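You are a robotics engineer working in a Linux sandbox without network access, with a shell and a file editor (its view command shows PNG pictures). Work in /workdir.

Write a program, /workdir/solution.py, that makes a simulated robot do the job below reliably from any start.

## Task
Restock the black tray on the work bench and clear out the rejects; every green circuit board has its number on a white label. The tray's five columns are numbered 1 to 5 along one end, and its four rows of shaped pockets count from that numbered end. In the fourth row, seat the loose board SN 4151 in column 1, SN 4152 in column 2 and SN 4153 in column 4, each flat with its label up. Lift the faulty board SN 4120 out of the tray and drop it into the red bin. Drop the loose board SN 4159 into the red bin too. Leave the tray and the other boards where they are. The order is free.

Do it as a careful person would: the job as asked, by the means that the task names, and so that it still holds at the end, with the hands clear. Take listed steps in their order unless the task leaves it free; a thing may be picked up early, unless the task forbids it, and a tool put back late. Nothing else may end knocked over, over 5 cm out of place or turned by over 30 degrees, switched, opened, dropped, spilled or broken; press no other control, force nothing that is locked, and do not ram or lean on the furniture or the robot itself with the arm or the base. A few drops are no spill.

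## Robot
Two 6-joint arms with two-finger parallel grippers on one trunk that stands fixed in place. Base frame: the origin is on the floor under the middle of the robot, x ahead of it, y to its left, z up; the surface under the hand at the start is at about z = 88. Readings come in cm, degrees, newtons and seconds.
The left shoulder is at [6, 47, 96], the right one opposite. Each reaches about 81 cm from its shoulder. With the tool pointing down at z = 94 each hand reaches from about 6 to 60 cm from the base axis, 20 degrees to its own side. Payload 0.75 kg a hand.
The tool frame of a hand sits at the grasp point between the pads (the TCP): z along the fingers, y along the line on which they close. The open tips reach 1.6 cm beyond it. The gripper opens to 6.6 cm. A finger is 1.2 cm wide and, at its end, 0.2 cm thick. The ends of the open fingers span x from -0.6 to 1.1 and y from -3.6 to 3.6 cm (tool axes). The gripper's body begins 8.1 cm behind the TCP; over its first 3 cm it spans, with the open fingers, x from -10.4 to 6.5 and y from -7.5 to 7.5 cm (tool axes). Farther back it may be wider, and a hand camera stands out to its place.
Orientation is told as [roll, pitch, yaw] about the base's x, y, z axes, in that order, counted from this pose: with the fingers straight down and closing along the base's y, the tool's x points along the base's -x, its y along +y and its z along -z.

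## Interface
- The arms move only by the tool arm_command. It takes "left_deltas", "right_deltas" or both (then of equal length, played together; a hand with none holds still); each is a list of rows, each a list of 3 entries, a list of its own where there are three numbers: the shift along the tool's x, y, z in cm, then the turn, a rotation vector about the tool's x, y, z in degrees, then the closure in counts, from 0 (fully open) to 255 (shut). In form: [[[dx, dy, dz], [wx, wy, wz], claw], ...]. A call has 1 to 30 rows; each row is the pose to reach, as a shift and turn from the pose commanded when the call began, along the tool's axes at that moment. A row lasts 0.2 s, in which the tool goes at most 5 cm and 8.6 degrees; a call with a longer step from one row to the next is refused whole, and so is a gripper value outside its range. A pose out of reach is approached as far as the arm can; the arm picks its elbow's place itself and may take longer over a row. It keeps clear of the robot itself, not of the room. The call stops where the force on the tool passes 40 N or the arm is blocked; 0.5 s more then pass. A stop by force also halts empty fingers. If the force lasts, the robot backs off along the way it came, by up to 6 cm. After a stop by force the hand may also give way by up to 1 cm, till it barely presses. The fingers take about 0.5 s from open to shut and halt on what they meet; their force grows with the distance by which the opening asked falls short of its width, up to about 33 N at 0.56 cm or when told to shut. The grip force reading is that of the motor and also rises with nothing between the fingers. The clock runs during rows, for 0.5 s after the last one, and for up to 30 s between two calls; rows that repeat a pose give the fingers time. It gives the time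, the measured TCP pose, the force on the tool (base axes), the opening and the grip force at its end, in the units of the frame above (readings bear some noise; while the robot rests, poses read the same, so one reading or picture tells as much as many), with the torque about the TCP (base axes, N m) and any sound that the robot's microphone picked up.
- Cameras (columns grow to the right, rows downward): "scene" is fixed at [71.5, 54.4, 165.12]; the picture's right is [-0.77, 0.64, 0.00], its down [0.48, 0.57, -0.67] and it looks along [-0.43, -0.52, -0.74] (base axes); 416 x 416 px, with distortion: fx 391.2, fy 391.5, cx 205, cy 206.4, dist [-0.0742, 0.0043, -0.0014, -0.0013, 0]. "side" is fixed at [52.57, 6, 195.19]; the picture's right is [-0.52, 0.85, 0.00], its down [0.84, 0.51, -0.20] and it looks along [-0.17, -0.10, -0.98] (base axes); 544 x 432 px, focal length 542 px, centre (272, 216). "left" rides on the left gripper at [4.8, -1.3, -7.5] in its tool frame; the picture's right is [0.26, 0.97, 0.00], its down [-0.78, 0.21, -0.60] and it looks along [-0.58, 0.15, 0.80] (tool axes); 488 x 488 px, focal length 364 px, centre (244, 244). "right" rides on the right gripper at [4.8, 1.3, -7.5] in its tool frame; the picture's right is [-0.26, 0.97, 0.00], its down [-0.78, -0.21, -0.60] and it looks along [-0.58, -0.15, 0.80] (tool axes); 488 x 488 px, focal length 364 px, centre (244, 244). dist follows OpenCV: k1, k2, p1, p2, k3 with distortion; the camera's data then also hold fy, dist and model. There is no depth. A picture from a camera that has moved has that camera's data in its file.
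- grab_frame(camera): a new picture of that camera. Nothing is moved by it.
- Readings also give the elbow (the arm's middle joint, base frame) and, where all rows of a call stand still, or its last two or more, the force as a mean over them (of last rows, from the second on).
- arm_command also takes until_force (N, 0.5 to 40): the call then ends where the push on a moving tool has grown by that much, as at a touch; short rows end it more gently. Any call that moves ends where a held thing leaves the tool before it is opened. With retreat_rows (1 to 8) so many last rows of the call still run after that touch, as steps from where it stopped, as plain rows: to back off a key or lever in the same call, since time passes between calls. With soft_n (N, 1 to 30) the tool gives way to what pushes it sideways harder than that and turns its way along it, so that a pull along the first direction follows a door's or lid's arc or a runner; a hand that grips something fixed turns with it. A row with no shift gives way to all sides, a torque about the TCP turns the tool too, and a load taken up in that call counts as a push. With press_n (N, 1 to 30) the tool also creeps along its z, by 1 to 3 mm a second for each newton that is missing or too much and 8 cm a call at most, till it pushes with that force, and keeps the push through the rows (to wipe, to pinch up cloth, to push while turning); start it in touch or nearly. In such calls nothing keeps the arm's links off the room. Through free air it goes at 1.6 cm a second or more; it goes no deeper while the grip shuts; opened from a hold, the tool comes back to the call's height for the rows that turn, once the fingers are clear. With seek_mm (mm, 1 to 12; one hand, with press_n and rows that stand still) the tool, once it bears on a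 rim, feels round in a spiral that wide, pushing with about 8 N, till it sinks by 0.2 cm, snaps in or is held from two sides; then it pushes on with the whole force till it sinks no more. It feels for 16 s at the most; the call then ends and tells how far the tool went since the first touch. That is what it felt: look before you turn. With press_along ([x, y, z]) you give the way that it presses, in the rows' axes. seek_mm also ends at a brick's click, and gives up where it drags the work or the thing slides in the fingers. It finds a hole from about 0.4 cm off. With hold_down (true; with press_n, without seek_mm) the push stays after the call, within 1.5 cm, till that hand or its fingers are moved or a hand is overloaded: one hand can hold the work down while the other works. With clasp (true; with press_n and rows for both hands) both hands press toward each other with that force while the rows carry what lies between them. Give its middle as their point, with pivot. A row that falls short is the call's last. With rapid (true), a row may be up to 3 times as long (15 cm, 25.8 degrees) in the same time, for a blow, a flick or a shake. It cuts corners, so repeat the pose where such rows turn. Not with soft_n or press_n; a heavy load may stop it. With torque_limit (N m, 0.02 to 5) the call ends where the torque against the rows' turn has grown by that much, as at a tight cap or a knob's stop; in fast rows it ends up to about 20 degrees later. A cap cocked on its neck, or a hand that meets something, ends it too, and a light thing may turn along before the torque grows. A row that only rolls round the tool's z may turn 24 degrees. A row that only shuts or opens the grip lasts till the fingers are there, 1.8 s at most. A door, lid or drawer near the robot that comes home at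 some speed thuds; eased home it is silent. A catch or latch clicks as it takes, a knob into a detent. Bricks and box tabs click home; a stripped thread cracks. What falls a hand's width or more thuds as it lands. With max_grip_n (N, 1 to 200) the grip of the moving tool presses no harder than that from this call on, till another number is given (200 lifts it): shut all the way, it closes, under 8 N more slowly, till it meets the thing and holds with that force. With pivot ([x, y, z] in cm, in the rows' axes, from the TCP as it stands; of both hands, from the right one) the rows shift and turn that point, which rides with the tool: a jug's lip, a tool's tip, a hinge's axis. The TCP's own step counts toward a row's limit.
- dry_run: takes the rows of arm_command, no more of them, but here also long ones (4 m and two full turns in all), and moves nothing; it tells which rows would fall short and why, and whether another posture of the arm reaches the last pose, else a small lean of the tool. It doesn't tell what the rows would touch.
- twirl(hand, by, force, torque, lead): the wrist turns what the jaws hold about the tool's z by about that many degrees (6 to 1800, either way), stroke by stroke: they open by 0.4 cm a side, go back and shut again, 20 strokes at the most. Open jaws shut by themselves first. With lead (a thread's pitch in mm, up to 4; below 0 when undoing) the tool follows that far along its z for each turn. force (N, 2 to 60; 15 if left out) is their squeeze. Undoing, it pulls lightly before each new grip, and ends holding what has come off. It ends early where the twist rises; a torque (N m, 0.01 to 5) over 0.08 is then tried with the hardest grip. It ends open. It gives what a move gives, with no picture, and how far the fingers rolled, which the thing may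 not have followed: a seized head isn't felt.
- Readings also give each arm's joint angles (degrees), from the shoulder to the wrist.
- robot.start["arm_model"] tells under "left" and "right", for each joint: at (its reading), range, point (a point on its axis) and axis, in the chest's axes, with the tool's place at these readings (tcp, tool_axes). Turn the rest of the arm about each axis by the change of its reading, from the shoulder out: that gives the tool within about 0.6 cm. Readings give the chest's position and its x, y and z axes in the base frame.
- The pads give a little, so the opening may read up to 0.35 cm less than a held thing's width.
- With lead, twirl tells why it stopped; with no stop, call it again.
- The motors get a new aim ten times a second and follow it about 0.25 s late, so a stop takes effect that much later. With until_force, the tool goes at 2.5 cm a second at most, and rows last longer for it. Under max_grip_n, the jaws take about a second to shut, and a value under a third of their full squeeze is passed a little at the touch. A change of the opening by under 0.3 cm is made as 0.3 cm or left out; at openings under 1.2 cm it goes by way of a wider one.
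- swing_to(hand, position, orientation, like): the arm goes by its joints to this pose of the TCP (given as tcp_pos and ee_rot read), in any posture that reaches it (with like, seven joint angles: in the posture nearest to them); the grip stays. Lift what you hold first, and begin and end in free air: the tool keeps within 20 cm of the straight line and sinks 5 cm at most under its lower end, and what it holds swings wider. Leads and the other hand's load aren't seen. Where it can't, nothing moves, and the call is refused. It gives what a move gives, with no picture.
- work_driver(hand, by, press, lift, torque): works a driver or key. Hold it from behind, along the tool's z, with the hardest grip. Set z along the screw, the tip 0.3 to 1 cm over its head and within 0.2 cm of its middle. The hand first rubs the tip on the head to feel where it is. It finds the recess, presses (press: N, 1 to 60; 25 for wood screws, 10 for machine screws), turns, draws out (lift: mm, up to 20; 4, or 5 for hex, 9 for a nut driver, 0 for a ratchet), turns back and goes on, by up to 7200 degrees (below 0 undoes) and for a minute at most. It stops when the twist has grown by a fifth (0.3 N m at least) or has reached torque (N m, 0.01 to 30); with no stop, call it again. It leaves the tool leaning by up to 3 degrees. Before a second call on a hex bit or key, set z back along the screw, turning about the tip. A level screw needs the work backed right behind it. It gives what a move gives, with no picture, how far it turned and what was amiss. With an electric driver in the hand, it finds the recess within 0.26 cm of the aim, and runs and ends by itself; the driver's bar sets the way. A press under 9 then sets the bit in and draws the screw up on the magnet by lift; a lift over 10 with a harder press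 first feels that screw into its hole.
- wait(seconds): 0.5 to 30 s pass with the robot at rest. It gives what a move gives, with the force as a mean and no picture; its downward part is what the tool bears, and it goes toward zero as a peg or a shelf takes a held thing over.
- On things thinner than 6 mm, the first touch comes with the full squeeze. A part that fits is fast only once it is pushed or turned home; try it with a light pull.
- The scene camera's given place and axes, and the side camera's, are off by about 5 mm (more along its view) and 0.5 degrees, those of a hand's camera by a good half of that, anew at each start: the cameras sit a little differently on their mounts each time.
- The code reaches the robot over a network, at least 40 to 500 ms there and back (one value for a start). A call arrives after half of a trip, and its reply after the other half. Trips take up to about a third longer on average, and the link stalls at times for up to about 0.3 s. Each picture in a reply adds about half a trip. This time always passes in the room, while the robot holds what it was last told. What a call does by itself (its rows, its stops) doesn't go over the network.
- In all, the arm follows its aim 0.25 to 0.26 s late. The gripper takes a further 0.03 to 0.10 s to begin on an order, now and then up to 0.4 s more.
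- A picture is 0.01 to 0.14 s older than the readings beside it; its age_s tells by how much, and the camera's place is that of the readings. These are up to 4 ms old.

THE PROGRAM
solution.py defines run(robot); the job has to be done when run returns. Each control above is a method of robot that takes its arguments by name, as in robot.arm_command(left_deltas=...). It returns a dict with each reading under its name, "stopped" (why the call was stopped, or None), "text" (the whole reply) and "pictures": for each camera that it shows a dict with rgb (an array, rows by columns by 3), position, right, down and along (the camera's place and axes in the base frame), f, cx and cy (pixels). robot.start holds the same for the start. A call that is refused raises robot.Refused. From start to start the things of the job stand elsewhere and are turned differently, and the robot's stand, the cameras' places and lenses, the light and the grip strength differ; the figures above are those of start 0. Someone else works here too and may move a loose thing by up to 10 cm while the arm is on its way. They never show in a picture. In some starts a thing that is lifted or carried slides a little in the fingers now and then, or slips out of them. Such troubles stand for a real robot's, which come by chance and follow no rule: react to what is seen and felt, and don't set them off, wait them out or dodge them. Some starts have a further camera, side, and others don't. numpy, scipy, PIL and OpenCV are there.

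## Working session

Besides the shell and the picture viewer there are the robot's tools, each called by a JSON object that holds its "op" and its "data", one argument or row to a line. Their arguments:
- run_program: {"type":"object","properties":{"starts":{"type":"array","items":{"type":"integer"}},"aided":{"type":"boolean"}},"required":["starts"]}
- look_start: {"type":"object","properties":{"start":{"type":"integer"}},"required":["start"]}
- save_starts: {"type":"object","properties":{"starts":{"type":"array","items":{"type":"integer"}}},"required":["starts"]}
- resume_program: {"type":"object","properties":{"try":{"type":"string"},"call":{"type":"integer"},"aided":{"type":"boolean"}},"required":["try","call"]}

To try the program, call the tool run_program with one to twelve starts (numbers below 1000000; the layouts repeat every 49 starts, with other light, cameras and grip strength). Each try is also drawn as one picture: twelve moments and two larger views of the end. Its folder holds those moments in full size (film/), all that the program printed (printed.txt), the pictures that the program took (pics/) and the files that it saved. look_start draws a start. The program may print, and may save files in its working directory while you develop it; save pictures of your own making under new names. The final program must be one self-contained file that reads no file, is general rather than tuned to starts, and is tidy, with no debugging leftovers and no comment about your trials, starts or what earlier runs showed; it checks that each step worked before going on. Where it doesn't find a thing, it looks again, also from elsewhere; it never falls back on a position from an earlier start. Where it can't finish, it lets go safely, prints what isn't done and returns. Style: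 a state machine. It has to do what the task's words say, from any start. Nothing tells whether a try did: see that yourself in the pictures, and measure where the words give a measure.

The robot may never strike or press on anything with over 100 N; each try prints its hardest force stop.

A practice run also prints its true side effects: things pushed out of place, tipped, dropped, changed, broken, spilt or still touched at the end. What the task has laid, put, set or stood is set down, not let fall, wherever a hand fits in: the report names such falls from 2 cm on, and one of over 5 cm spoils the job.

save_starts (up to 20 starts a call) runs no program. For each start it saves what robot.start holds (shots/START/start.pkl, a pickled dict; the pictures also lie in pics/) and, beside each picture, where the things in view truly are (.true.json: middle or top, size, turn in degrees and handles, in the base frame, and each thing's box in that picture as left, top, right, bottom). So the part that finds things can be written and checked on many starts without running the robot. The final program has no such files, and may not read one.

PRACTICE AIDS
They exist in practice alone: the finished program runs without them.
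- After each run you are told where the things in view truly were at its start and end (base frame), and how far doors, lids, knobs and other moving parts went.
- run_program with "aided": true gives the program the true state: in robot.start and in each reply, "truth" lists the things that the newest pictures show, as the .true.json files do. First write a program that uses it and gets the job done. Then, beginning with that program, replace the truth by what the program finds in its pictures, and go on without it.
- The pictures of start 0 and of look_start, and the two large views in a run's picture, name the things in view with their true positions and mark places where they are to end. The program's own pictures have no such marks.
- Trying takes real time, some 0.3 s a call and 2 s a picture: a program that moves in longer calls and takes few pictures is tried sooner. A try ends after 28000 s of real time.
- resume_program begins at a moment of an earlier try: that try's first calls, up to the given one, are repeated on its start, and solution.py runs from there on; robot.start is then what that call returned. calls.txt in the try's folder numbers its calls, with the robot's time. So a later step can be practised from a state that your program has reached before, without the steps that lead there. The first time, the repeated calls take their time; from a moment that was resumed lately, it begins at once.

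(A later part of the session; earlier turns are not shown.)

{"op": "run_program", "data": {
  "starts": [12,10,1,3,7,11,14,31,32,38]
}}

```text
start 12: the program ran to its end; ended at 572 s after 263 calls; force stops 0; side effects: none; picture: runs/009_start12/film.png
truly, at the start (base frame, cm): circuit board middle [40.4, -36.0, 88.7], turned 86.0 degrees; bench tray pocket D1 top [37.6, -23.3, 91.1], turned 90.0 degrees; circuit board middle [38.8, -46.2, 88.7], turned -161.0 degrees; bench tray pocket D2 top [37.6, -16.0, 91.1], turned 90.0 degrees; circuit board middle [47.0, 17.4, 88.7], turned 90.0 degrees; bench tray pocket D4 top [37.6, -1.3, 91.1], turned 90.0 degrees; circuit board middle [37.6, 6.1, 91.8], turned 90.0 degrees; rework bin middle [34.5, 22.4, 91.0], turned -90.0 degrees; circuit board middle [47.0, 26.4, 88.7], turned 90.0 degrees; circuit board middle [37.6, -8.6, 91.8], turned 90.0 degrees; green start button middle [59.5, 39.0, 96.1], slid to -0.0 (shut 0.0, open 0.4); circuit board middle [48.9, -16.0, 91.8], turned 90.0 degrees; circuit board middle [48.8, -1.2, 91.8], turned 90.0 degrees; bench tray middle [55.0, -8.6, 91.7], turned 90.0 degrees; tester power switch middle [59.7, 21.0, 96.6], turned to 0.0 degrees (shut 0.0, open 90.0); circuit board middle [60.0, -23.3, 91.8], turned 89.0 degrees
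truly, at the end (base frame, cm): circuit board middle [37.5, -23.4, 91.8], turned 89.0 degrees; bench tray pocket D1 top [37.3, -23.4, 91.1], turned 90.0 degrees; circuit board middle [37.5, -16.0, 91.8], turned 90.0 degrees; bench tray pocket D2 top [37.3, -16.0, 91.1], turned 90.0 degrees; circuit board middle [37.5, -1.4, 91.8], turned 90.0 degrees; bench tray pocket D4 top [37.3, -1.3, 91.1], turned 90.0 degrees; circuit board middle [34.5, 23.2, 90.3], turned 179.0 degrees; rework bin middle [34.5, 22.4, 91.0], turned -90.0 degrees; circuit board middle [34.5, 21.1, 89.1], turned -2.0 degrees; white near button middle [34.4, -58.0, 90.4], slid to -0.0 (shut 0.0, open 0.4); drive switch middle [44.5, -58.5, 90.9], turned to 0.0 degrees (shut 0.0, open 90.0); black far button middle [34.4, -63.0, 90.4], slid to -0.0 (shut 0.0, open 0.4); green start button middle [59.5, 39.0, 96.1], slid to -0.0 (shut 0.0, open 0.4); clamp switch middle [44.5, -66.0, 90.9], turned to 0.0 degrees (shut 0.0, open 90.0); circuit board middle [48.6, -16.1, 91.8], turned 90.0 degrees; tester power switch middle [59.7, 21.0, 96.6], turned to 0.0 degrees (shut 0.0, open 90.0)
truly, parts that move: green start button slides from 0 (shut) to 4 (open) mm: -0 at the start, -0 to -0 on the way, -0 at the end; tester power switch turns from 0 (shut) to 90 (open) degrees: 0 at the start, 0 to 0 on the way, 0 at the end; white near button slides from 0 (shut) to 4 (open) mm: -0 at the start, -0 to -0 on the way, -0 at the end; drive switch turns from 0 (shut) to 90 (open) degrees: 0 at the start, 0 to 0 on the way, 0 at the end; black far button slides from 0 (shut) to 4 (open) mm: -0 at the start, -0 to -0 on the way, -0 at the end; clamp switch turns from 0 (shut) to 90 (open) degrees: 0 at the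 start, 0 to 0 on the way, 0 at the end; test probes slides from 0 (shut) to 3 (open) mm: -0 at the start, -0 to -0 on the way, -0 at the end; red stop button slides from 0 (shut) to 7 (open) mm: 0 at the start, 0 to 0 on the way, 0 at the end
The job is done.
pics 83 calls 263 sim 572 real 814

start 10: the program ran to its end; ended at 706 s after 330 calls; force stops 0; side effects: none; picture: runs/009_start10/film.png
truly, at the start (base frame, cm): circuit board middle [48.6, -41.0, 88.7], turned -91.0 degrees; bench tray pocket D1 top [37.6, -29.9, 91.1], turned 90.0 degrees; circuit board middle [50.8, -49.7, 88.7], turned -85.0 degrees; bench tray pocket D2 top [37.6, -22.6, 91.1], turned 90.0 degrees; circuit board middle [47.0, 10.8, 88.7], turned 90.0 degrees; bench tray pocket D4 top [37.6, -7.9, 91.1], turned 90.0 degrees; circuit board middle [37.6, -0.5, 91.8], turned 90.0 degrees; rework bin middle [34.5, 15.8, 91.0], turned -90.0 degrees; circuit board middle [47.0, 19.8, 88.7], turned 90.0 degrees; circuit board middle [37.6, -15.2, 91.8], turned 90.0 degrees; circuit board middle [48.8, -22.6, 91.8], turned 90.0 degrees; green start button middle [59.5, 39.0, 96.1], slid to -0.0 (shut 0.0, open 0.4); circuit board middle [48.8, -7.8, 91.8], turned 90.0 degrees; circuit board middle [60.0, -29.9, 91.8], turned 89.0 degrees; bench tray middle [55.0, -15.2, 91.7], turned 90.0 degrees; circuit board middle [60.0, -15.2, 91.8], turned 90.0 degrees
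truly, at the end (base frame, cm): circuit board middle [37.5, -29.8, 91.8], turned 90.0 degrees; bench tray pocket D1 top [37.5, -29.9, 91.1], turned 90.0 degrees; circuit board middle [37.5, -22.5, 91.8], turned 90.0 degrees; bench tray pocket D2 top [37.4, -22.5, 91.1], turned 90.0 degrees; circuit board middle [37.7, -7.7, 91.8], turned 90.0 degrees; bench tray pocket D4 top [37.4, -7.8, 91.1], turned 90.0 degrees; circuit board middle [34.4, 14.1, 90.2], turned 1.0 degrees; rework bin middle [34.5, 15.8, 91.0], turned -90.0 degrees; circuit board middle [34.4, 14.2, 89.1], turned -1.0 degrees; white near button middle [34.4, -58.0, 90.4], slid to -0.0 (shut 0.0, open 0.4); drive switch middle [44.5, -58.5, 90.9], turned to 0.0 degrees (shut 0.0, open 90.0); black far button middle [34.4, -63.0, 90.4], slid to -0.0 (shut 0.0, open 0.4); circuit board middle [48.7, -22.6, 91.8], turned 90.0 degrees; green start button middle [59.5, 39.0, 96.1], slid to -0.0 (shut 0.0, open 0.4); circuit board middle [37.5, -15.2, 91.8], turned 90.0 degrees; clamp switch middle [44.5, -66.0, 90.9], turned to 0.0 degrees (shut 0.0, open 90.0)
truly, parts that move: green start button slides from 0 (shut) to 4 (open) mm: -0 at the start, -0 to -0 on the way, -0 at the end; white near button slides from 0 (shut) to 4 (open) mm: -0 at the start, -0 to -0 on the way, -0 at the end; drive switch turns from 0 (shut) to 90 (open) degrees: 0 at the start, 0 to 0 on the way, 0 at the end; black far button slides from 0 (shut) to 4 (open) mm: -0 at the start, -0 to -0 on the way, -0 at the end; clamp switch turns from 0 (shut) to 90 (open) degrees: 0 at the start, 0 to 0 on the way, 0 at the end; red stop button slides from 0 (shut) to 7 (open) mm: 0 at the start, 0 to 0 on the way, 0 at the end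; tester power switch turns from 0 (shut) to 90 (open) degrees: 0 at the start, 0 to 0 on the way, 0 at the end
Setback in take: something is in the left hand's way
The job is done.
pics 93 calls 330 sim 706 real 1034

start 1: the program ran to its end; ended at 627 s after 310 calls; force stops 0; side effects: none; picture: runs/009_start1/film.png
truly, at the start (base frame, cm): circuit board middle [50.6, -28.1, 88.7], turned 88.0 degrees; bench tray pocket D1 top [42.6, -16.8, 91.1], turned 90.0 degrees; circuit board middle [50.6, -40.4, 88.7], turned 173.0 degrees; bench tray pocket D2 top [42.6, -9.5, 91.1], turned 90.0 degrees; circuit board middle [52.0, 23.9, 88.7], turned 90.0 degrees; bench tray pocket D4 top [42.6, 5.2, 91.1], turned 90.0 degrees; circuit board middle [42.6, 12.6, 91.8], turned 90.0 degrees; rework bin middle [39.5, 28.9, 91.0], turned -90.0 degrees; circuit board middle [52.0, 32.9, 88.7], turned 90.0 degrees; red stop button middle [40.5, -69.5, 91.8], slid to 0.0 (shut 0.0, open 0.7); black far button middle [39.4, -58.0, 90.4], slid to -0.0 (shut 0.0, open 0.4); white near button middle [39.4, -53.0, 90.4], slid to -0.0 (shut 0.0, open 0.4); circuit board middle [42.6, -2.1, 91.8], turned 90.0 degrees; clamp switch middle [49.5, -61.0, 90.9], turned to 0.0 degrees (shut 0.0, open 90.0); circuit board middle [53.8, 12.6, 91.8], turned 90.0 degrees; circuit board middle [53.8, 5.2, 91.8], turned 90.0 degrees
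truly, at the end (base frame, cm): circuit board middle [42.5, -16.8, 91.8], turned 89.0 degrees; bench tray pocket D1 top [42.5, -16.8, 91.1], turned 90.0 degrees; circuit board middle [42.5, -9.5, 91.8], turned 89.0 degrees; bench tray pocket D2 top [42.5, -9.4, 91.1], turned 90.0 degrees; circuit board middle [42.7, 5.3, 91.8], turned 89.0 degrees; bench tray pocket D4 top [42.5, 5.3, 91.1], turned 90.0 degrees; circuit board middle [38.1, 35.2, 90.3], turned -180.0 degrees; rework bin middle [38.0, 34.3, 91.0], turned -90.0 degrees; circuit board middle [38.2, 33.4, 89.1], turned -1.0 degrees; white near button middle [39.4, -53.0, 90.4], slid to -0.0 (shut 0.0, open 0.4); black far button middle [39.4, -58.0, 90.4], slid to -0.0 (shut 0.0, open 0.4); drive switch middle [49.5, -53.5, 90.9], turned to 0.0 degrees (shut 0.0, open 90.0); clamp switch middle [49.5, -61.0, 90.9], turned to 0.0 degrees (shut 0.0, open 90.0); red stop button middle [40.5, -69.5, 91.8], slid to 0.0 (shut 0.0, open 0.7); green start button middle [64.5, 44.0, 96.1], slid to -0.0 (shut 0.0, open 0.4); tester power switch middle [64.7, 26.0, 96.6], turned to 0.0 degrees (shut 0.0, open 90.0)
truly, parts that move: red stop button slides from 0 (shut) to 7 (open) mm: 0 at the start, 0 to 0 on the way, 0 at the end; black far button slides from 0 (shut) to 4 (open) mm: -0 at the start, -0 to -0 on the way, -0 at the end; white near button slides from 0 (shut) to 4 (open) mm: -0 at the start, -0 to -0 on the way, -0 at the end; clamp switch turns from 0 (shut) to 90 (open) degrees: 0 at the start, 0 to 0 on the way, 0 at the end; drive switch turns from 0 (shut) to 90 (open) degrees: 0 at the start, 0 to 0 on the way, 0 at the end; green start button slides from 0 (shut) to 4 (open) mm: -0 at the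 start, -0 to -0 on the way, -0 at the end; tester power switch turns from 0 (shut) to 90 (open) degrees: 0 at the start, 0 to 0 on the way, 0 at the end; red air valve turns from 0 (shut) to 90 (open) degrees: 0 at the start, 0 to 0 on the way, 0 at the end
The job is done.
pics 91 calls 310 sim 627 real 946

start 3: the program ran to its end; ended at 702 s after 295 calls; force stops 0; side effects: none; picture: runs/009_start3/film.png
truly, at the start (base frame, cm): circuit board middle [41.0, -41.5, 88.7], turned -47.0 degrees; bench tray pocket D1 top [32.6, -16.4, 91.1], turned 90.0 degrees; circuit board middle [28.6, -39.9, 88.7], turned 120.0 degrees; bench tray pocket D2 top [32.6, -9.1, 91.1], turned 90.0 degrees; circuit board middle [42.0, 24.3, 88.7], turned 90.0 degrees; bench tray pocket D4 top [32.6, 5.6, 91.1], turned 90.0 degrees; circuit board middle [32.6, 13.0, 91.8], turned 90.0 degrees; rework bin middle [29.5, 29.3, 91.0], turned -90.0 degrees; circuit board middle [42.0, 33.3, 88.7], turned 90.0 degrees; circuit board middle [32.6, -1.7, 91.8], turned 90.0 degrees; circuit board middle [43.8, 13.0, 91.8], turned 90.0 degrees; circuit board middle [43.9, -9.1, 91.8], turned 90.0 degrees; circuit board middle [43.8, 5.7, 91.8], turned 90.0 degrees; circuit board middle [55.0, 13.0, 91.8], turned 90.0 degrees; bench tray middle [50.0, -1.7, 91.7], turned 90.0 degrees; tester power switch middle [54.7, 26.0, 96.6], turned to 0.0 degrees (shut 0.0, open 90.0)
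truly, at the end (base frame, cm): circuit board middle [32.8, -16.4, 91.8], turned 90.0 degrees; bench tray pocket D1 top [32.6, -16.4, 91.1], turned 90.0 degrees; circuit board middle [32.6, -9.0, 91.8], turned 90.0 degrees; bench tray pocket D2 top [32.6, -9.0, 91.1], turned 90.0 degrees; circuit board middle [32.7, 5.5, 91.8], turned 90.0 degrees; bench tray pocket D4 top [32.6, 5.7, 91.1], turned 90.0 degrees; circuit board middle [29.6, 30.1, 90.4], turned 180.0 degrees; rework bin middle [29.5, 29.3, 91.0], turned -90.0 degrees; circuit board middle [29.5, 27.8, 89.1], turned -1.0 degrees; white near button middle [29.4, -53.0, 90.4], slid to -0.0 (shut 0.0, open 0.4); drive switch middle [39.5, -53.5, 90.9], turned to 0.0 degrees (shut 0.0, open 90.0); black far button middle [29.4, -58.0, 90.4], slid to -0.0 (shut 0.0, open 0.4); green start button middle [54.5, 44.0, 96.1], slid to -0.0 (shut 0.0, open 0.4); clamp switch middle [39.5, -61.0, 90.9], turned to 0.0 degrees (shut 0.0, open 90.0); tester power switch middle [54.7, 26.0, 96.6], turned to 0.0 degrees (shut 0.0, open 90.0); red stop button middle [30.5, -69.5, 91.8], slid to 0.0 (shut 0.0, open 0.7)
truly, parts that move: tester power switch turns from 0 (shut) to 90 (open) degrees: 0 at the start, 0 to 0 on the way, 0 at the end; green start button slides from 0 (shut) to 4 (open) mm: -0 at the start, -0 to -0 on the way, -0 at the end; white near button slides from 0 (shut) to 4 (open) mm: -0 at the start, -0 to -0 on the way, -0 at the end; drive switch turns from 0 (shut) to 90 (open) degrees: 0 at the start, 0 to 0 on the way, 0 at the end; black far button slides from 0 (shut) to 4 (open) mm: -0 at the start, -0 to -0 on the way, -0 at the end; clamp switch turns from 0 (shut) to 90 (open) degrees: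 0 at the start, 0 to 0 on the way, 0 at the end; red stop button slides from 0 (shut) to 7 (open) mm: 0 at the start, 0 to 0 on the way, 0 at the end
Setback in take: the board has moved
The job is done.
pics 91 calls 295 sim 702 real 989

start 7: the program ran to its end; ended at 1195 s after 494 calls; force stops 0; side effects: none; picture: runs/009_start7/film.png
truly, at the start (base frame, cm): circuit board middle [61.2, -29.3, 88.7], turned 94.0 degrees; bench tray pocket D1 top [44.8, -16.7, 91.1], turned 90.0 degrees; circuit board middle [50.1, -32.5, 88.7], turned -81.0 degrees; bench tray pocket D2 top [44.8, -9.4, 91.1], turned 90.0 degrees; circuit board middle [54.2, 24.0, 88.7], turned 90.0 degrees; bench tray pocket D4 top [44.8, 5.3, 91.1], turned 90.0 degrees; circuit board middle [44.8, 12.7, 91.8], turned 90.0 degrees; rework bin middle [41.7, 29.0, 91.0], turned -90.0 degrees; circuit board middle [54.2, 33.0, 88.7], turned 90.0 degrees; red stop button middle [45.5, -64.5, 91.8], slid to 0.0 (shut 0.0, open 0.7); circuit board middle [44.8, -2.0, 91.8], turned 90.0 degrees; black far button middle [44.4, -53.0, 90.4], slid to -0.0 (shut 0.0, open 0.4); white near button middle [44.4, -48.0, 90.4], slid to -0.0 (shut 0.0, open 0.4); circuit board middle [56.0, 12.7, 91.8], turned 90.0 degrees; circuit board middle [56.0, 5.3, 91.8], turned 90.0 degrees; clamp switch middle [54.5, -56.0, 90.9], turned to 0.0 degrees (shut 0.0, open 90.0)
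truly, at the end (base frame, cm): circuit board middle [44.7, -16.7, 91.8], turned 90.0 degrees; bench tray pocket D1 top [44.7, -16.7, 91.1], turned 90.0 degrees; circuit board middle [44.8, -9.4, 91.8], turned 90.0 degrees; bench tray pocket D2 top [44.7, -9.4, 91.1], turned 90.0 degrees; circuit board middle [44.9, 5.3, 91.8], turned 90.0 degrees; bench tray pocket D4 top [44.7, 5.3, 91.1], turned 90.0 degrees; circuit board middle [41.5, 30.1, 89.1], turned 180.0 degrees; rework bin middle [41.5, 29.0, 91.0], turned -89.0 degrees; circuit board middle [55.1, 32.4, 88.5], turned -14.0 degrees; white near button middle [44.4, -48.0, 90.4], slid to -0.0 (shut 0.0, open 0.4); black far button middle [44.4, -53.0, 90.4], slid to -0.0 (shut 0.0, open 0.4); drive switch middle [54.5, -48.5, 90.9], turned to 0.0 degrees (shut 0.0, open 90.0); red stop button middle [45.5, -64.5, 91.8], slid to 0.0 (shut 0.0, open 0.7); clamp switch middle [54.5, -56.0, 90.9], turned to 0.0 degrees (shut 0.0, open 90.0); tester power switch middle [69.7, 31.0, 96.6], turned to 0.0 degrees (shut 0.0, open 90.0); circuit board middle [55.9, 12.7, 91.8], turned 90.0 degrees
truly, parts that move: red stop button slides from 0 (shut) to 7 (open) mm: 0 at the start, 0 to 0 on the way, 0 at the end; black far button slides from 0 (shut) to 4 (open) mm: -0 at the start, -0 to -0 on the way, -0 at the end; white near button slides from 0 (shut) to 4 (open) mm: -0 at the start, -0 to -0 on the way, -0 at the end; clamp switch turns from 0 (shut) to 90 (open) degrees: 0 at the start, 0 to 0 on the way, 0 at the end; drive switch turns from 0 (shut) to 90 (open) degrees: 0 at the start, 0 to 0 on the way, 0 at the end; tester power switch turns from 0 (shut) to 90 (open) degrees: 0 at the start, 0 to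 0 on the way, 0 at the end; red air valve turns from 0 (shut) to 90 (open) degrees: 0 at the start, 0 to 0 on the way, 0 at the end; green start button slides from 0 (shut) to 4 (open) mm: -0 at the start, -0 to -0 on the way, -0 at the end
Setback in carry_to_bin: the left arm was stopped: stopped in row 11 (left hand): the held thing left the tool; the commanded pose is now the measured one
Setback in carry_to_bin: the left arm was stopped: stopped in row 9 (left hand): the held thing left the tool; the commanded pose is now the measured one
Setback in take: something is in the left hand's way
Setback in take: something is in the left hand's way
Setback in take: something is in the left hand's way
Not done: SN 4159 into the bin
pics 142 calls 494 sim 1195 real 1511

start 11: the program ran to its end; ended at 606 s after 280 calls; force stops 0; side effects: none; picture: runs/009_start11/film.png
truly, at the start (base frame, cm): circuit board middle [54.3, -28.3, 88.7], turned -88.0 degrees; bench tray pocket D1 top [42.6, -17.5, 91.1], turned 90.0 degrees; circuit board middle [45.9, -40.1, 88.7], turned 169.0 degrees; bench tray pocket D2 top [42.6, -10.2, 91.1], turned 90.0 degrees; circuit board middle [52.0, 23.2, 88.7], turned 90.0 degrees; bench tray pocket D4 top [42.6, 4.5, 91.1], turned 90.0 degrees; circuit board middle [42.6, 11.9, 91.8], turned 90.0 degrees; rework bin middle [38.3, 29.9, 91.0], turned 94.0 degrees; circuit board middle [52.0, 32.2, 88.7], turned 90.0 degrees; red stop button middle [40.5, -69.5, 91.8], slid to 0.0 (shut 0.0, open 0.7); black far button middle [39.4, -58.0, 90.4], slid to -0.0 (shut 0.0, open 0.4); white near button middle [39.4, -53.0, 90.4], slid to -0.0 (shut 0.0, open 0.4); circuit board middle [42.6, -2.8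, 91.8], turned 90.0 degrees; clamp switch middle [49.5, -61.0, 90.9], turned to 0.0 degrees (shut 0.0, open 90.0); circuit board middle [53.8, 11.9, 91.8], turned 90.0 degrees; circuit board middle [53.8, 4.6, 91.8], turned 90.0 degrees
truly, at the end (base frame, cm): circuit board middle [42.5, -17.5, 91.8], turned 90.0 degrees; bench tray pocket D1 top [42.6, -17.5, 91.1], turned 90.0 degrees; circuit board middle [42.5, -10.2, 91.8], turned 90.0 degrees; bench tray pocket D2 top [42.6, -10.2, 91.1], turned 90.0 degrees; circuit board middle [42.6, 4.4, 91.8], turned 89.0 degrees; bench tray pocket D4 top [42.6, 4.5, 91.1], turned 90.0 degrees; circuit board middle [38.2, 30.8, 90.4], turned -176.0 degrees; rework bin middle [38.3, 29.9, 91.0], turned 94.0 degrees; circuit board middle [38.2, 28.6, 89.1], turned 4.0 degrees; white near button middle [39.4, -53.0, 90.4], slid to -0.0 (shut 0.0, open 0.4); black far button middle [39.4, -58.0, 90.4], slid to -0.0 (shut 0.0, open 0.4); drive switch middle [49.5, -53.5, 90.9], turned to 0.0 degrees (shut 0.0, open 90.0); clamp switch middle [49.5, -61.0, 90.9], turned to 0.0 degrees (shut 0.0, open 90.0); red stop button middle [40.5, -69.5, 91.8], slid to 0.0 (shut 0.0, open 0.7); green start button middle [64.5, 44.0, 96.1], slid to -0.0 (shut 0.0, open 0.4); tester power switch middle [64.7, 26.0, 96.6], turned to 0.0 degrees (shut 0.0, open 90.0)
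truly, parts that move: red stop button slides from 0 (shut) to 7 (open) mm: 0 at the start, 0 to 0 on the way, 0 at the end; black far button slides from 0 (shut) to 4 (open) mm: -0 at the start, -0 to -0 on the way, -0 at the end; white near button slides from 0 (shut) to 4 (open) mm: -0 at the start, -0 to -0 on the way, -0 at the end; clamp switch turns from 0 (shut) to 90 (open) degrees: 0 at the start, 0 to 0 on the way, 0 at the end; drive switch turns from 0 (shut) to 90 (open) degrees: 0 at the start, 0 to 0 on the way, 0 at the end; green start button slides from 0 (shut) to 4 (open) mm: -0 at the start, -0 to -0 on the way, -0 at the end; tester power switch turns from 0 (shut) to 90 (open) degrees: 0 at the start, 0 to 0 on the way, 0 at the end
The job is done.
pics 83 calls 280 sim 606 real 868

start 14: the program ran to its end; ended at 582 s after 287 calls; force stops 0; side effects: none; picture: runs/009_start14/film.png
truly, at the start (base frame, cm): circuit board middle [53.0, -29.2, 88.7], turned 90.0 degrees; bench tray pocket D1 top [42.6, -17.9, 91.1], turned 90.0 degrees; circuit board middle [50.8, -40.8, 88.7], turned -9.0 degrees; bench tray pocket D2 top [42.6, -10.6, 91.1], turned 90.0 degrees; circuit board middle [52.0, 22.8, 88.7], turned 90.0 degrees; bench tray pocket D4 top [42.6, 4.1, 91.1], turned 90.0 degrees; circuit board middle [42.6, 11.5, 91.8], turned 90.0 degrees; rework bin middle [38.5, 35.2, 91.0], turned 100.0 degrees; circuit board middle [52.0, 31.8, 88.7], turned 90.0 degrees; circuit board middle [42.6, -3.2, 91.8], turned 90.0 degrees; circuit board middle [53.8, 11.5, 91.8], turned 90.0 degrees; circuit board middle [53.8, 4.2, 91.8], turned 90.0 degrees; circuit board middle [53.9, -10.6, 91.8], turned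 90.0 degrees; tester power switch middle [64.7, 26.0, 96.6], turned to 0.0 degrees (shut 0.0, open 90.0); circuit board middle [65.0, 11.5, 91.8], turned 90.0 degrees; bench tray middle [60.0, -3.2, 91.7], turned 90.0 degrees
truly, at the end (base frame, cm): circuit board middle [42.4, -17.9, 91.8], turned 89.0 degrees; bench tray pocket D1 top [42.3, -17.9, 91.1], turned 90.0 degrees; circuit board middle [42.4, -10.6, 91.8], turned 88.0 degrees; bench tray pocket D2 top [42.4, -10.6, 91.1], turned 90.0 degrees; circuit board middle [42.5, 4.1, 91.8], turned 90.0 degrees; bench tray pocket D4 top [42.4, 4.1, 91.1], turned 90.0 degrees; circuit board middle [38.2, 36.2, 90.4], turned -172.0 degrees; rework bin middle [38.5, 35.2, 91.0], turned 100.0 degrees; circuit board middle [38.5, 33.9, 89.1], turned 10.0 degrees; white near button middle [39.4, -53.0, 90.4], slid to -0.0 (shut 0.0, open 0.4); black far button middle [39.4, -58.0, 90.4], slid to -0.0 (shut 0.0, open 0.4); drive switch middle [49.5, -53.5, 90.9], turned to 0.0 degrees (shut 0.0, open 90.0); clamp switch middle [49.5, -61.0, 90.9], turned to 0.0 degrees (shut 0.0, open 90.0); green start button middle [64.5, 44.0, 96.1], slid to -0.0 (shut 0.0, open 0.4); tester power switch middle [64.7, 26.0, 96.6], turned to 0.0 degrees (shut 0.0, open 90.0); circuit board middle [53.6, 11.4, 91.8], turned 90.0 degrees
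truly, parts that move: tester power switch turns from 0 (shut) to 90 (open) degrees: 0 at the start, 0 to 0 on the way, 0 at the end; green start button slides from 0 (shut) to 4 (open) mm: -0 at the start, -0 to -0 on the way, -0 at the end; white near button slides from 0 (shut) to 4 (open) mm: -0 at the start, -0 to -0 on the way, -0 at the end; black far button slides from 0 (shut) to 4 (open) mm: -0 at the start, -0 to -0 on the way, -0 at the end; drive switch turns from 0 (shut) to 90 (open) degrees: 0 at the start, 0 to 0 on the way, 0 at the end; clamp switch turns from 0 (shut) to 90 (open) degrees: 0 at the start, 0 to 0 on the way, 0 at the end
The job is done.
pics 82 calls 287 sim 582 real 873

start 31: the program ran to its end; ended at 857 s after 416 calls; force stops 0; side effects: none; picture: runs/009_start31/film.png
truly, at the start (base frame, cm): circuit board middle [43.0, -41.1, 88.7], turned 90.0 degrees; bench tray pocket D1 top [32.6, -29.8, 91.1], turned 90.0 degrees; circuit board middle [42.8, -49.8, 88.7], turned -107.0 degrees; bench tray pocket D2 top [32.6, -22.5, 91.1], turned 90.0 degrees; circuit board middle [42.0, 10.9, 88.7], turned 90.0 degrees; bench tray pocket D4 top [32.6, -7.8, 91.1], turned 90.0 degrees; circuit board middle [32.6, -0.4, 91.8], turned 90.0 degrees; rework bin middle [29.5, 15.9, 91.0], turned -90.0 degrees; circuit board middle [42.0, 19.9, 88.7], turned 90.0 degrees; circuit board middle [32.6, -15.1, 91.8], turned 90.0 degrees; green start button middle [54.5, 39.0, 96.1], slid to -0.0 (shut 0.0, open 0.4); circuit board middle [43.9, -22.5, 91.8], turned 90.0 degrees; circuit board middle [43.8, -7.7, 91.8], turned 90.0 degrees; bench tray middle [50.0, -15.1, 91.7], turned 90.0 degrees; circuit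 board middle [43.8, -0.4, 91.8], turned 90.0 degrees; circuit board middle [55.0, -15.1, 91.8], turned 90.0 degrees
truly, at the end (base frame, cm): circuit board middle [32.6, -29.7, 91.8], turned 89.0 degrees; bench tray pocket D1 top [32.5, -29.8, 91.1], turned 90.0 degrees; circuit board middle [32.6, -22.3, 91.8], turned 90.0 degrees; bench tray pocket D2 top [32.5, -22.4, 91.1], turned 90.0 degrees; circuit board middle [32.6, -7.7, 91.8], turned 90.0 degrees; bench tray pocket D4 top [32.5, -7.7, 91.1], turned 90.0 degrees; circuit board middle [29.2, 17.1, 90.5], turned 179.0 degrees; rework bin middle [29.5, 15.9, 91.0], turned -90.0 degrees; circuit board middle [29.0, 14.2, 89.1], turned 1.0 degrees; white near button middle [29.4, -58.0, 90.4], slid to -0.0 (shut 0.0, open 0.4); drive switch middle [39.5, -58.5, 90.9], turned to 0.0 degrees (shut 0.0, open 90.0); green start button middle [54.5, 39.0, 96.1], slid to -0.0 (shut 0.0, open 0.4); circuit board middle [43.8, -22.5, 91.8], turned 90.0 degrees; black far button middle [29.4, -63.0, 90.4], slid to -0.0 (shut 0.0, open 0.4); circuit board middle [54.9, -29.8, 91.8], turned 89.0 degrees; clamp switch middle [39.5, -66.0, 90.9], turned to 0.0 degrees (shut 0.0, open 90.0)
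truly, parts that move: green start button slides from 0 (shut) to 4 (open) mm: -0 at the start, -0 to -0 on the way, -0 at the end; white near button slides from 0 (shut) to 4 (open) mm: -0 at the start, -0 to -0 on the way, -0 at the end; drive switch turns from 0 (shut) to 90 (open) degrees: 0 at the start, 0 to 0 on the way, 0 at the end; black far button slides from 0 (shut) to 4 (open) mm: -0 at the start, -0 to -0 on the way, -0 at the end; clamp switch turns from 0 (shut) to 90 (open) degrees: 0 at the start, 0 to 0 on the way, 0 at the end; tester power switch turns from 0 (shut) to 90 (open) degrees: 0 at the start, 0 to 0 on the way, 0 at the end
Setback in take: something is in the left hand's way
Setback in take: something is in the left hand's way
Setback in take: something is in the left hand's way
Setback in take: something is in the left hand's way
The job is done.
pics 104 calls 416 sim 857 real 1150

start 32: the program ran to its end; ended at 701 s after 365 calls; force stops 0; side effects: none; picture: runs/009_start32/film.png
truly, at the start (base frame, cm): circuit board middle [57.6, -34.6, 88.7], turned 92.0 degrees; bench tray pocket D1 top [45.5, -21.7, 91.1], turned 90.0 degrees; circuit board middle [43.0, -38.4, 88.7], turned 68.0 degrees; bench tray pocket D2 top [45.5, -14.4, 91.1], turned 90.0 degrees; circuit board middle [54.9, 19.0, 88.7], turned 90.0 degrees; bench tray pocket D4 top [45.5, 0.3, 91.1], turned 90.0 degrees; circuit board middle [45.5, 7.7, 91.8], turned 90.0 degrees; rework bin middle [38.8, 28.8, 91.0], turned -95.0 degrees; circuit board middle [54.9, 28.0, 88.7], turned 90.0 degrees; red stop button middle [40.5, -69.5, 91.8], slid to 0.0 (shut 0.0, open 0.7); black far button middle [39.4, -58.0, 90.4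], slid to -0.0 (shut 0.0, open 0.4); white near button middle [39.4, -53.0, 90.4], slid to -0.0 (shut 0.0, open 0.4); circuit board middle [45.5, -7.0, 91.8], turned 90.0 degrees; clamp switch middle [49.5, -61.0, 90.9], turned to 0.0 degrees (shut 0.0, open 90.0); circuit board middle [56.7, 7.7, 91.8], turned 90.0 degrees; drive switch middle [49.5, -53.5, 90.9], turned to 0.0 degrees (shut 0.0, open 90.0)
truly, at the end (base frame, cm): circuit board middle [45.4, -21.6, 91.8], turned 90.0 degrees; bench tray pocket D1 top [45.3, -21.7, 91.1], turned 90.0 degrees; circuit board middle [45.4, -14.2, 91.8], turned 90.0 degrees; bench tray pocket D2 top [45.3, -14.3, 91.1], turned 90.0 degrees; circuit board middle [45.5, 0.3, 91.8], turned 89.0 degrees; bench tray pocket D4 top [45.3, 0.4, 91.1], turned 90.0 degrees; circuit board middle [38.9, 29.6, 90.3], turned 173.0 degrees; rework bin middle [38.8, 28.8, 91.0], turned -95.0 degrees; circuit board middle [38.4, 27.6, 89.1], turned -6.0 degrees; white near button middle [39.4, -53.0, 90.4], slid to -0.0 (shut 0.0, open 0.4); black far button middle [39.4, -58.0, 90.4], slid to -0.0 (shut 0.0, open 0.4); drive switch middle [49.5, -53.5, 90.9], turned to 0.0 degrees (shut 0.0, open 90.0); clamp switch middle [49.5, -61.0, 90.9], turned to 0.0 degrees (shut 0.0, open 90.0); red stop button middle [40.5, -69.5, 91.8], slid to 0.0 (shut 0.0, open 0.7); green start button middle [64.5, 44.0, 96.1], slid to -0.0 (shut 0.0, open 0.4); tester power switch middle [64.7, 26.0, 96.6], turned to 0.0 degrees (shut 0.0, open 90.0)
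truly, parts that move: red stop button slides from 0 (shut) to 7 (open) mm: 0 at the start, 0 to 0 on the way, 0 at the end; black far button slides from 0 (shut) to 4 (open) mm: -0 at the start, -0 to -0 on the way, -0 at the end; white near button slides from 0 (shut) to 4 (open) mm: -0 at the start, -0 to -0 on the way, -0 at the end; clamp switch turns from 0 (shut) to 90 (open) degrees: 0 at the start, 0 to 0 on the way, 0 at the end; drive switch turns from 0 (shut) to 90 (open) degrees: 0 at the start, 0 to 0 on the way, 0 at the end; tester power switch turns from 0 (shut) to 90 (open) degrees: 0 at the start, 0 to 0 on the way, 0 at the end; green start button slides from 0 (shut) to 4 (open) mm: -0 at the start, -0 to -0 on the way, -0 at the end
Setback in take: the board has moved
Setback in carry_to_pocket: the right arm was stopped: stopped in row 9 (right hand): the held thing left the tool; the commanded pose is now the measured one
Setback in lift: the left arm was stopped: stopped in row 8 (left hand): the held thing left the tool; the commanded pose is now the measured one
The job is done.
pics 107 calls 365 sim 701 real 1009

start 38: the program ran to its end; ended at 587 s after 310 calls; force stops 0; side effects: none; picture: runs/009_start38/film.png
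truly, at the start (base frame, cm): circuit board middle [51.3, -29.8, 88.7], turned 86.0 degrees; bench tray pocket D1 top [42.6, -17.7, 91.1], turned 90.0 degrees; circuit board middle [38.8, -37.2, 88.7], turned 143.0 degrees; bench tray pocket D2 top [42.6, -10.4, 91.1], turned 90.0 degrees; circuit board middle [52.0, 23.0, 88.7], turned 90.0 degrees; bench tray pocket D4 top [42.6, 4.3, 91.1], turned 90.0 degrees; circuit board middle [42.6, 11.7, 91.8], turned 90.0 degrees; rework bin middle [37.7, 30.6, 91.0], turned -102.0 degrees; circuit board middle [52.0, 32.0, 88.7], turned 90.0 degrees; circuit board middle [42.6, -3.0, 91.8], turned 90.0 degrees; circuit board middle [53.8, -10.4, 91.8], turned 90.0 degrees; circuit board middle [53.8, 11.7, 91.8], turned 90.0 degrees; circuit board middle [53.8, 4.3, 91.8], turned 90.0 degrees; bench tray middle [60.0, -3.0, 91.7], turned 90.0 degrees; circuit board middle [65.0, -3.0, 91.8], turned 90.0 degrees; circuit board middle [65.0, 11.7, 91.8], turned 90.0 degrees
truly, at the end (base frame, cm): circuit board middle [42.6, -17.7, 91.8], turned 90.0 degrees; bench tray pocket D1 top [42.5, -17.7, 91.1], turned 90.0 degrees; circuit board middle [42.7, -10.3, 91.8], turned 89.0 degrees; bench tray pocket D2 top [42.6, -10.4, 91.1], turned 90.0 degrees; circuit board middle [42.7, 4.4, 91.8], turned 91.0 degrees; bench tray pocket D4 top [42.6, 4.3, 91.1], turned 90.0 degrees; circuit board middle [37.9, 31.8, 90.3], turned 168.0 degrees; rework bin middle [37.7, 30.6, 91.0], turned -102.0 degrees; circuit board middle [37.9, 32.1, 89.1], turned 168.0 degrees; white near button middle [39.4, -53.0, 90.4], slid to -0.0 (shut 0.0, open 0.4); black far button middle [39.4, -58.0, 90.4], slid to -0.0 (shut 0.0, open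 0.4); drive switch middle [49.5, -53.5, 90.9], turned to 0.0 degrees (shut 0.0, open 90.0); clamp switch middle [49.5, -61.0, 90.9], turned to 0.0 degrees (shut 0.0, open 90.0); red stop button middle [40.5, -69.5, 91.8], slid to 0.0 (shut 0.0, open 0.7); green start button middle [64.5, 44.0, 96.1], slid to -0.0 (shut 0.0, open 0.4); tester power switch middle [64.7, 26.0, 96.6], turned to 0.0 degrees (shut 0.0, open 90.0)
truly, parts that move: green start button slides from 0 (shut) to 4 (open) mm: -0 at the start, -0 to -0 on the way, -0 at the end; tester power switch turns from 0 (shut) to 90 (open) degrees: 0 at the start, 0 to 0 on the way, 0 at the end; white near button slides from 0 (shut) to 4 (open) mm: -0 at the start, -0 to -0 on the way, -0 at the end; black far button slides from 0 (shut) to 4 (open) mm: -0 at the start, -0 to -0 on the way, -0 at the end; drive switch turns from 0 (shut) to 90 (open) degrees: 0 at the start, 0 to 0 on the way, 0 at the end; clamp switch turns from 0 (shut) to 90 (open) degrees: 0 at the start, 0 to 0 on the way, 0 at the end; red stop button slides from 0 (shut) to 7 (open) mm: 0 at the start, 0 to 0 on the way, 0 at the end
Setback in carry_to_pocket: the right arm was stopped: stopped in row 22 (right hand): the held thing left the tool; the commanded pose is now the measured one
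The job is done.
pics 91 calls 310 sim 587 real 904
```

```bash
cd /workdir; grep -n "SETBACK" runs/009_start7/log.txt | cut -c1-150; grep -v "  play" runs/009_start7/log.txt | awk '/SETBACK/ && !f {f=1; start=NR} {a[NR]=$0} END {for(i=start-8;i<start+125;i++) print substr(a[i],1,5) substr(a[i],13,170)}'
```

```text
99:  74  184.8 SETBACK carry_to_bin the left arm was stopped: stopped in row 11 (left hand): the held thing left the tool; the commanded pose is now t
137:  99  233.9 SETBACK carry_to_bin the left arm was stopped: stopped in row 9 (left hand): the held thing left the tool; the commanded pose is now t
389: 283  573.6 SETBACK take something is in the left hand's way
421: 305  616.6 SETBACK take something is in the left hand's way
459: 333  674.5 SETBACK take something is in the left hand's way
  67   p23 l tcp[51.67 31.53 91.04] op2.90 
  67     watch True 4159 [54.76 32.79 87.88] rpy[ 0.3  0.9 -0.6] d0.03 tip [0.   0.01 1.03] -90[10.  -0.3 -0. ]
  70   p24 l tcp[51.64 31.53 89.9 ] op2.90 
  70     watch True 4159 [54.77 32.76 87.85] rpy[ 0.4  0.5 -0.5] d0.05 tip [-0.    0.04 -0.07] -90[ 9.7 -0.5  0. ]
  71 LIFT 4159
  73   p25 l tcp[51.55 31.66 91.38] op1.62 tip@board[-0.06  0.04 -0.06] r-90[ 4.2 -0.2  0.2] 
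  73 CARRY_TO_BIN 4159
  74 STOPPED stopped in row 11 (left hand): the held thing left the tool; the commanded pose is now the measured one
  74 SETBACK carry_to_bin the left arm was stopped: stopped in row 11 (left hand): the held thing left the tool; the commanded pose is now the measured one
  74 RECOVER 4159
  76 SEEK 4159
  79   p26 l tcp[ 49.99  29.87 107.85] op6.58 tray d[0.01 0.   0.09] 0.24 sd[0.05 0.06 0.1 ] 
  79     scan [((61.6, -29.6, 87.9), 4, None), ((50.4, -32.7, 88.0), -171, None), ((54.7, 23.8, 88.0), 0, None), ((54.7, 33.1, 88.0), -10, None)] [(3, 5), (4, 5), (4, 3), (2, 
  79 INSPECT 4159
  81   p27 l tcp[53.77 29.54 99.37] op6.58 
  81     watch True 4159 [54.63 33.08 87.98] rpy[ -0.    0.3 -10. ] d0.09 tip [ 3.14 -1.81  9.49] -90[-0.3 19.9  0.4]
  81 PREPARE 4159
  84   p28 l tcp[ 42.52  30.05 112.1 ] op6.58 tray d[ 0.19  0.   -0.23] 0.33 sd[0.11 0.15 0.28] 
  84     bin True True [42.13 28.84] 89
  84     grip ('left', 0, np.float64(9.3), np.float64(4.8), array([ 0., -0.,  0.]), '0[ 1.   9.5 -0.1]', array([0.98, 8.06, 9.03, 4.25]))
  84 APPROACH 4159
  87   p29 l tcp[51.76 32.81 99.43] op4.76 
  87     watch True 4159 [54.7  33.13 87.92] rpy[  0.1   0.  -10. ] d0.11 tip [-0.06  0.08  9.49] 0[ 1.1  9.3 -0.1]
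  87 TAKE 4159
  89   p30 l tcp[51.93 32.64 92.58] op4.76 
  89     watch True 4159 [54.65 33.08 87.89] rpy[  0.1   0.1 -10.2] d0.07 tip [ 0.17 -0.    2.66] 0[0.8 9.3 0.4]
  92   p31 l tcp[51.73 32.69 91.05] op4.76 
  92     watch True 4159 [54.65 33.07 87.9 ] rpy[  0.2   0.1 -10.2] d0.01 tip [-0.02  0.01  1.11] 0[ 0.8  9.1 -0.1]
  94   p32 l tcp[51.67 32.71 89.95] op4.76 
  94     watch True 4159 [54.68 33.06 87.89] rpy[  0.1   0.  -10.2] d0.04 tip [-0.11  0.02  0.02] 0[ 0.8  8.6 -0.2]
  95 LIFT 4159
  97   p33 l tcp[51.44 32.8  91.2 ] op3.39 tip@board[-0.14 -0.03 -0.02] r0[ 1.   8.6 -0.2] 
  97 CARRY_TO_BIN 4159
  99 STOPPED stopped in row 9 (left hand): the held thing left the tool; the commanded pose is now the measured one
  99 SETBACK carry_to_bin the left arm was stopped: stopped in row 9 (left hand): the held thing left the tool; the commanded pose is now the measured one
  99 RECOVER 4159
 101 SEEK 4159
 104   p34 l tcp[ 48.51  27.92 107.46] op6.61 tray d[-0.2  -0.04  0.21] 0.27 sd[0.06 0.05 0.1 ] 
 104     scan [((61.6, -29.6, 87.9), 4, None), ((50.4, -32.7, 88.0), -171, None), ((54.7, 23.8, 88.0), 0, None)] [(3, 5), (4, 5), (4, 3), (2, 4), (2, 5), (3, 4)]
 104 INSPECT 4159
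 106   p35 l tcp[ 51.22  21.59 100.19] op6.61 tray d[-0.04 -0.05 -0.  ] 0.14 sd[0.03 0.04 0.06] 
 106     watch True 4153 [54.65 23.76 88.02] rpy[ 0.4  0.3 -0.3] d0.05 tip [ 0.38 -0.47 10.23] -90[-14.8  12.4   2.5]
 106 PREPARE 4153
 106     grip ('left', -90, np.float64(7.1), np.float64(2.67), array([ 0.06, -0.  ,  0.05]), '-90[  9.7 -11.8   1. ]', array([0.65, 2.92, 6.83, 2.53]))
 108   p36 l tcp[ 38.31   8.44 104.16] op6.61 tray d[-0.03  0.    0.01] 0.24 sd[0.03 0.02 0.04] 
 110   p37 l tcp[41.78  4.29 99.76] op6.61 tray d[-0.11  0.11 -0.15] 0.28 sd[0.02 0.04 0.05] 
 110     green 0.0
 110 APPROACH 4153
 113   p38 l tcp[51.49 22.75 99.41] op2.70 tray d[0.05 0.07 0.01] 0.26 sd[0.05 0.16 0.15] 
 113     watch True 4153 [54.58 23.82 87.83] rpy[ 0.6  0.7 -0.4] d0.21 tip [-0.09 -0.05  9.42] -90[  9.7 -12.5   1. ]
 113 TAKE 4153
 115   p39 l tcp[51.64 22.76 93.04] op2.70 
 115     watch True 4153 [54.6  23.81 87.87] rpy[ 0.4  0.6 -0.5] d0.05 tip [ 0.13 -0.1   3.02] -90[  9.6 -11.8   1.3]
 121   p40 l tcp[51.58 22.88 91.21] op2.70 
 121     watch True 4153 [54.61 23.78 87.83] rpy[ 0.2  0.9 -0.6] d0.05 tip [0.06 0.02 1.21] -90[  9.9 -11.8   0.8]
 124   p41 l tcp[51.55 22.88 89.97] op2.70 
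 124     watch True 4153 [54.61 23.77 87.83] rpy[ 0.3  0.6 -0.6] d0.02 tip [ 0.06  0.03 -0.01] -90[  9.8 -12.3   1.2]
 125 LIFT 4153
 127   p42 l tcp[51.31 23.   91.13] op1.62 tip@board[-0.05  0.07  0.01] r-90[  4.5 -12.1   0. ] 
 127 CARRY_TO_POCKET 4153
 130   p43 l tcp[ 41.69   4.54 100.24] op1.62 tray d[ 0.02 -0.01  0.  ] 0.18 sd[0.02 0.02 0.05] tip@board[-0.05  0.05 -0.  ] r-90[  4.2 -12.1  -0.1] 
 130 LINE_UP 4153
 133   p44 l tcp[41.9   4.4  96.37] op1.62 tray d[-0.   -0.04 -0.01] 0.08 sd[0.02 0.02 0.04] tip@board[-0.05  0.06 -0.01] r-90[  4.1 -12.1  -0. ] 
 133     errors h3.20 mean [ 0.16  0.05 -0.05] max [0.16 0.05 0.15] zmin -0.15
 138   p45 l tcp[41.72  4.37 95.01] op1.62 tray d[ 0.01  0.01 -0.01] 0.08 sd[0.02 0.02 0.03] tip@board[-0.04  0.06 -0.  ] r-90[  3.9 -12.1  -0. ] 
 138     errors h1.75 mean [-0.06  0.02 -0.04] max [0.08 0.04 0.07] zmin -0.07
 138 INSERT 4153
 138     errors h0.00 mean [-0.06  0.02  1.71] max [0.08 0.04 1.76] zmin 1.68
 140   p46 l tcp[41.74  4.39 94.1 ] op1.62 tray d[-0.02 -0.01  0.01] 0.03 sd[0.02 0.02 0.03] tip@board[-0.05  0.06 -0.  ] r-90[  3.9 -12.1  -0. ] 
 140     errors h-0.00 mean [-0.01  0.04  0.8 ] max [0.02 0.04 0.84] zmin 0.78
 142   p47 l tcp[41.82  4.34 93.32] op1.62 tray d[ 0.01 -0.01  0.01] 0.03 sd[0.02 0.02 0.02] tip@board[-0.05  0.07  0.02] r-90[  4.  -12.2   0.1] 
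 142     errors h0.00 mean [ 0.09 -0.03  0.02] max [0.1  0.04 0.04] zmin -0.00
 142 RELEASE 4153
 146   p48 l tcp[41.92  4.58 98.93] op2.12 tray d[ 0.    0.04 -0.01] 0.12 sd[0.02 0.02 0.03] 
 146     watch True 4153 [45.16  5.24 91.07] rpy[ 0.4  0.6 -0.5] d0.10 tip [-0.    0.28  5.69] -90[  3.2 -12.6  -0.2]
 146 INSPECT 4153
 152   p49 r tcp[ 49.62 -28.95  99.12] op6.61 tray d[0.35 0.04 0.16] 0.63 sd[0.09 0.08 0.17] 
 152     watch True 4152 [ 50.27 -32.62  87.86] rpy[  -0.2    0.  -171.4] d0.20 tip [ 3.5  -1.91  9.38] -90[-0.  20.6 -0.3]
 152 PREPARE 4152
 152     grip ('right', -90, np.float64(0.0), np.float64(2.91), array([ 0.,  0., -0.]), '-90[0. 0. 0.]', array([4.01, 5.47, 8.59, 5.24]))
 156   p50 r tcp[ 44.97 -12.79 101.99] op6.61 tray d[-0.02  0.01  0.02] 0.37 sd[0.02 0.01 0.03] 
 158   p51 r tcp[ 41.45 -10.53  99.61] op6.61 tray d[-0.06  0.02 -0.04] 0.06 sd[0.02 0.03 0.06] 
 158     green 0.0
 158 APPROACH 4152
 163   p52 r tcp[ 53.38 -30.83  99.5 ] op2.90 tray d[ 0.14 -0.12 -0.01] 0.39 sd[0.08 0.17 0.19] 
 163     watch True 4152 [ 50.3  -32.65  87.79] rpy[  -0.4   -0.6 -171.4] d0.08 tip [ 0.21 -0.15  9.62] -90[ 0.5 -0.5  0.3]
 163 TAKE 4152
 165   p53 r tcp[ 53.63 -30.85  92.88] op2.90 
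 165     watch True 4152 [ 50.3  -32.69  87.8 ] rpy[  -0.1   -0.  -171.4] d0.04 tip [-0.15 -0.05  2.97] -90[-0.2 -0.3 -0.3]
 173   p54 r tcp[ 53.54 -30.83  91.  ] op2.90 
 173     watch True 4152 [ 50.28 -32.71  87.82] rpy[  -0.2    0.  -171.4] d0.03 tip [-0.08 -0.09  1.07] -90[-0.4  0.1 -0.4]
 176   p55 r tcp[ 53.42 -31.    89.83] op2.90 
 176     watch True 4152 [ 50.3  -32.71  87.82] rpy[  -0.2    0.1 -171.4] d0.02 tip [ 0.07  0.07 -0.1 ] -90[-0.1  0.3 -0. ]
 177 LIFT 4152
 179   p56 r tcp[ 53.22 -31.11  91.06] op1.59 tip@board[-0.04  0.09 -0.12] r-90[ 0.1  0.3 -0.2] 
 179 CARRY_TO_POCKET 4152
 184   p57 r tcp[ 41.35 -10.47  99.6 ] op1.59 tray d[-0.01  0.02  0.01] 0.04 sd[0.02 0.02 0.06] tip@board[-0.04  0.1  -0.09] r-90[ 0.3  0.4 -0.2] 
 184 LINE_UP 4152
 186   p58 r tcp[ 41.59 -10.47  96.45] op1.59 tray d[ 0.01  0.02 -0.01] 0.07 sd[0.02 0.02 0.05] tip@board[-0.04  0.09 -0.1 ] r-90[ 0.2  0.4 -0.2] 
 186     errors h3.20 mean [-0.04  0.1   0.07] max [0.04 0.1  0.07] zmin 0.06
 193   p59 r tcp[ 41.68 -10.52  95.06] op1.59 tray d[-0.01 -0.03 -0.01] 0.12 sd[0.02 0.02 0.05] tip@board[-0.03  0.08 -0.15] r-90[-0.2  0.5 -0.3] 
 193     errors h1.75 mean [0.07 0.1  0.17] max [0.08 0.11 0.2 ] zmin 0.15
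 200   p60 r tcp[ 41.62 -10.56  95.06] op1.59 tray d[-0.   -0.   -0.01] 0.09 sd[0.02 0.02 0.04] tip@board[-0.04  0.09 -0.12] r-90[-0.   0.4 -0.3] 
 200     errors h1.75 mean [0.01 0.04 0.15] max [0.02 0.04 0.17] zmin 0.12
 200 INSERT 4152
 200     errors h0.00 mean [0.01 0.04 1.9 ] max [0.02 0.04 1.92] zmin 1.87
 202   p61 r tcp[ 41.66 -10.53  93.77] op1.59 tray d[ 0.02  0.   -0.02] 0.08 sd[0.02 0.03 0.04] tip@board[-0.04  0.1  -0.09] r-90[ 0.2  0.3 -0.2] 
 202     errors h0.00 mean [0.05 0.05 0.66] max [0.06 0.06 0.7 ] zmin 0.60
 204   p62 r tcp[ 41.59 -10.57  93.24] op1.59 tray d[-0.02 -0.01 -0.  ] 0.05 sd[0.01 0.03 0.04] tip@board[-0.04  0.1  -0.08] r-90[ 0.3  0.4 -0.2] 
 204     errors h0.00 mean [0.02 0.03 0.13] max [0.02 0.04 0.17] zmin 0.07
 204 RELEASE 4152
 208   p63 r tcp[ 41.55 -10.77  98.96] op2.20 tray d[ 0.   -0.01 -0.  ] 0.07 sd[0.02 0.02 0.04] 
 208     watch True 4152 [45.05 -9.42 91.  ] rpy[ 0.3  0.4 -0.6] d0.22 tip [-0.15 -0.08  5.83] -90[ 0.6 -0.7 -0. ]
 208 INSPECT 4152
 212   p64 r tcp[ 60.01 -33.4   99.57] op6.58 
 212     watch True 4151 [ 61.37 -29.52  87.78] rpy[0.2 0.3 4.3] d0.22 tip [ 1.99 -1.84  9.98] -90[-9.2 22.8  1.9]
 212 PREPARE 4151
 212     grip ('right', -90, np.float64(0.0), np.float64(2.91), array([ 0.,  0., -0.]), '-90[0. 0. 0.]', array([1.58, 4.42, 8.54, 1.04]))
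 214   p65 r tcp[ 45.05 -20.51 101.66] op6.58 tray d[ 0.12 -0.02  0.05] 0.23 sd[0.02 0.01 0.06] 
 216   p66 r tcp[ 41.4  -18.07  99.13] op6.58 tray d[-0.05  0.06  0.05] 0.18 sd[0.03 0.03 0.07] 
 216     green 0.0
 216 APPROACH 4151
 219   p67 r tcp[ 57.91 -31.    99.09] op2.87 
 219     watch True 4151 [ 61.36 -29.47  87.8 ] rpy[0.1 0.4 4.3] d0.05 tip [-0.11  0.1   9.17] -90[-3.6  1.7  0.2]
 219 TAKE 4151
 221   p68 r tcp[ 58.19 -30.99  92.76] op2.87 
 221     watch True 4151 [ 61.38 -29.46  87.75] rpy[0.  0.  4.3] d0.05 tip [0.11 0.01 2.9 ] -90[ 0.1  0.4 -0. ]
 228   p69 r tcp[ 58.01 -31.05  90.91] op2.87 
 228     watch True 4151 [ 61.35 -29.46  87.77] rpy[0.1 0.2 4.3] d0.04 tip [-0.06 -0.03  1.02] -90[ 0.5 -0.  -0.1]
 231   p70 r tcp[ 58.12 -31.02  89.94] op2.87 
 231     watch True 4151 [ 61.37 -29.48  87.73] rpy[ 0.4 -0.1  4.4] d0.05 tip [0.05 0.01 0.11] -90[ 0.2 -0.2 -0. ]
 232 LIFT 4151
 234   p71 r tcp[ 57.74 -31.13  90.68] op1.59 tip@board[-0.04 -0.06 -0.25] r-90[ 0.4 -0.3 -0. ] 
```

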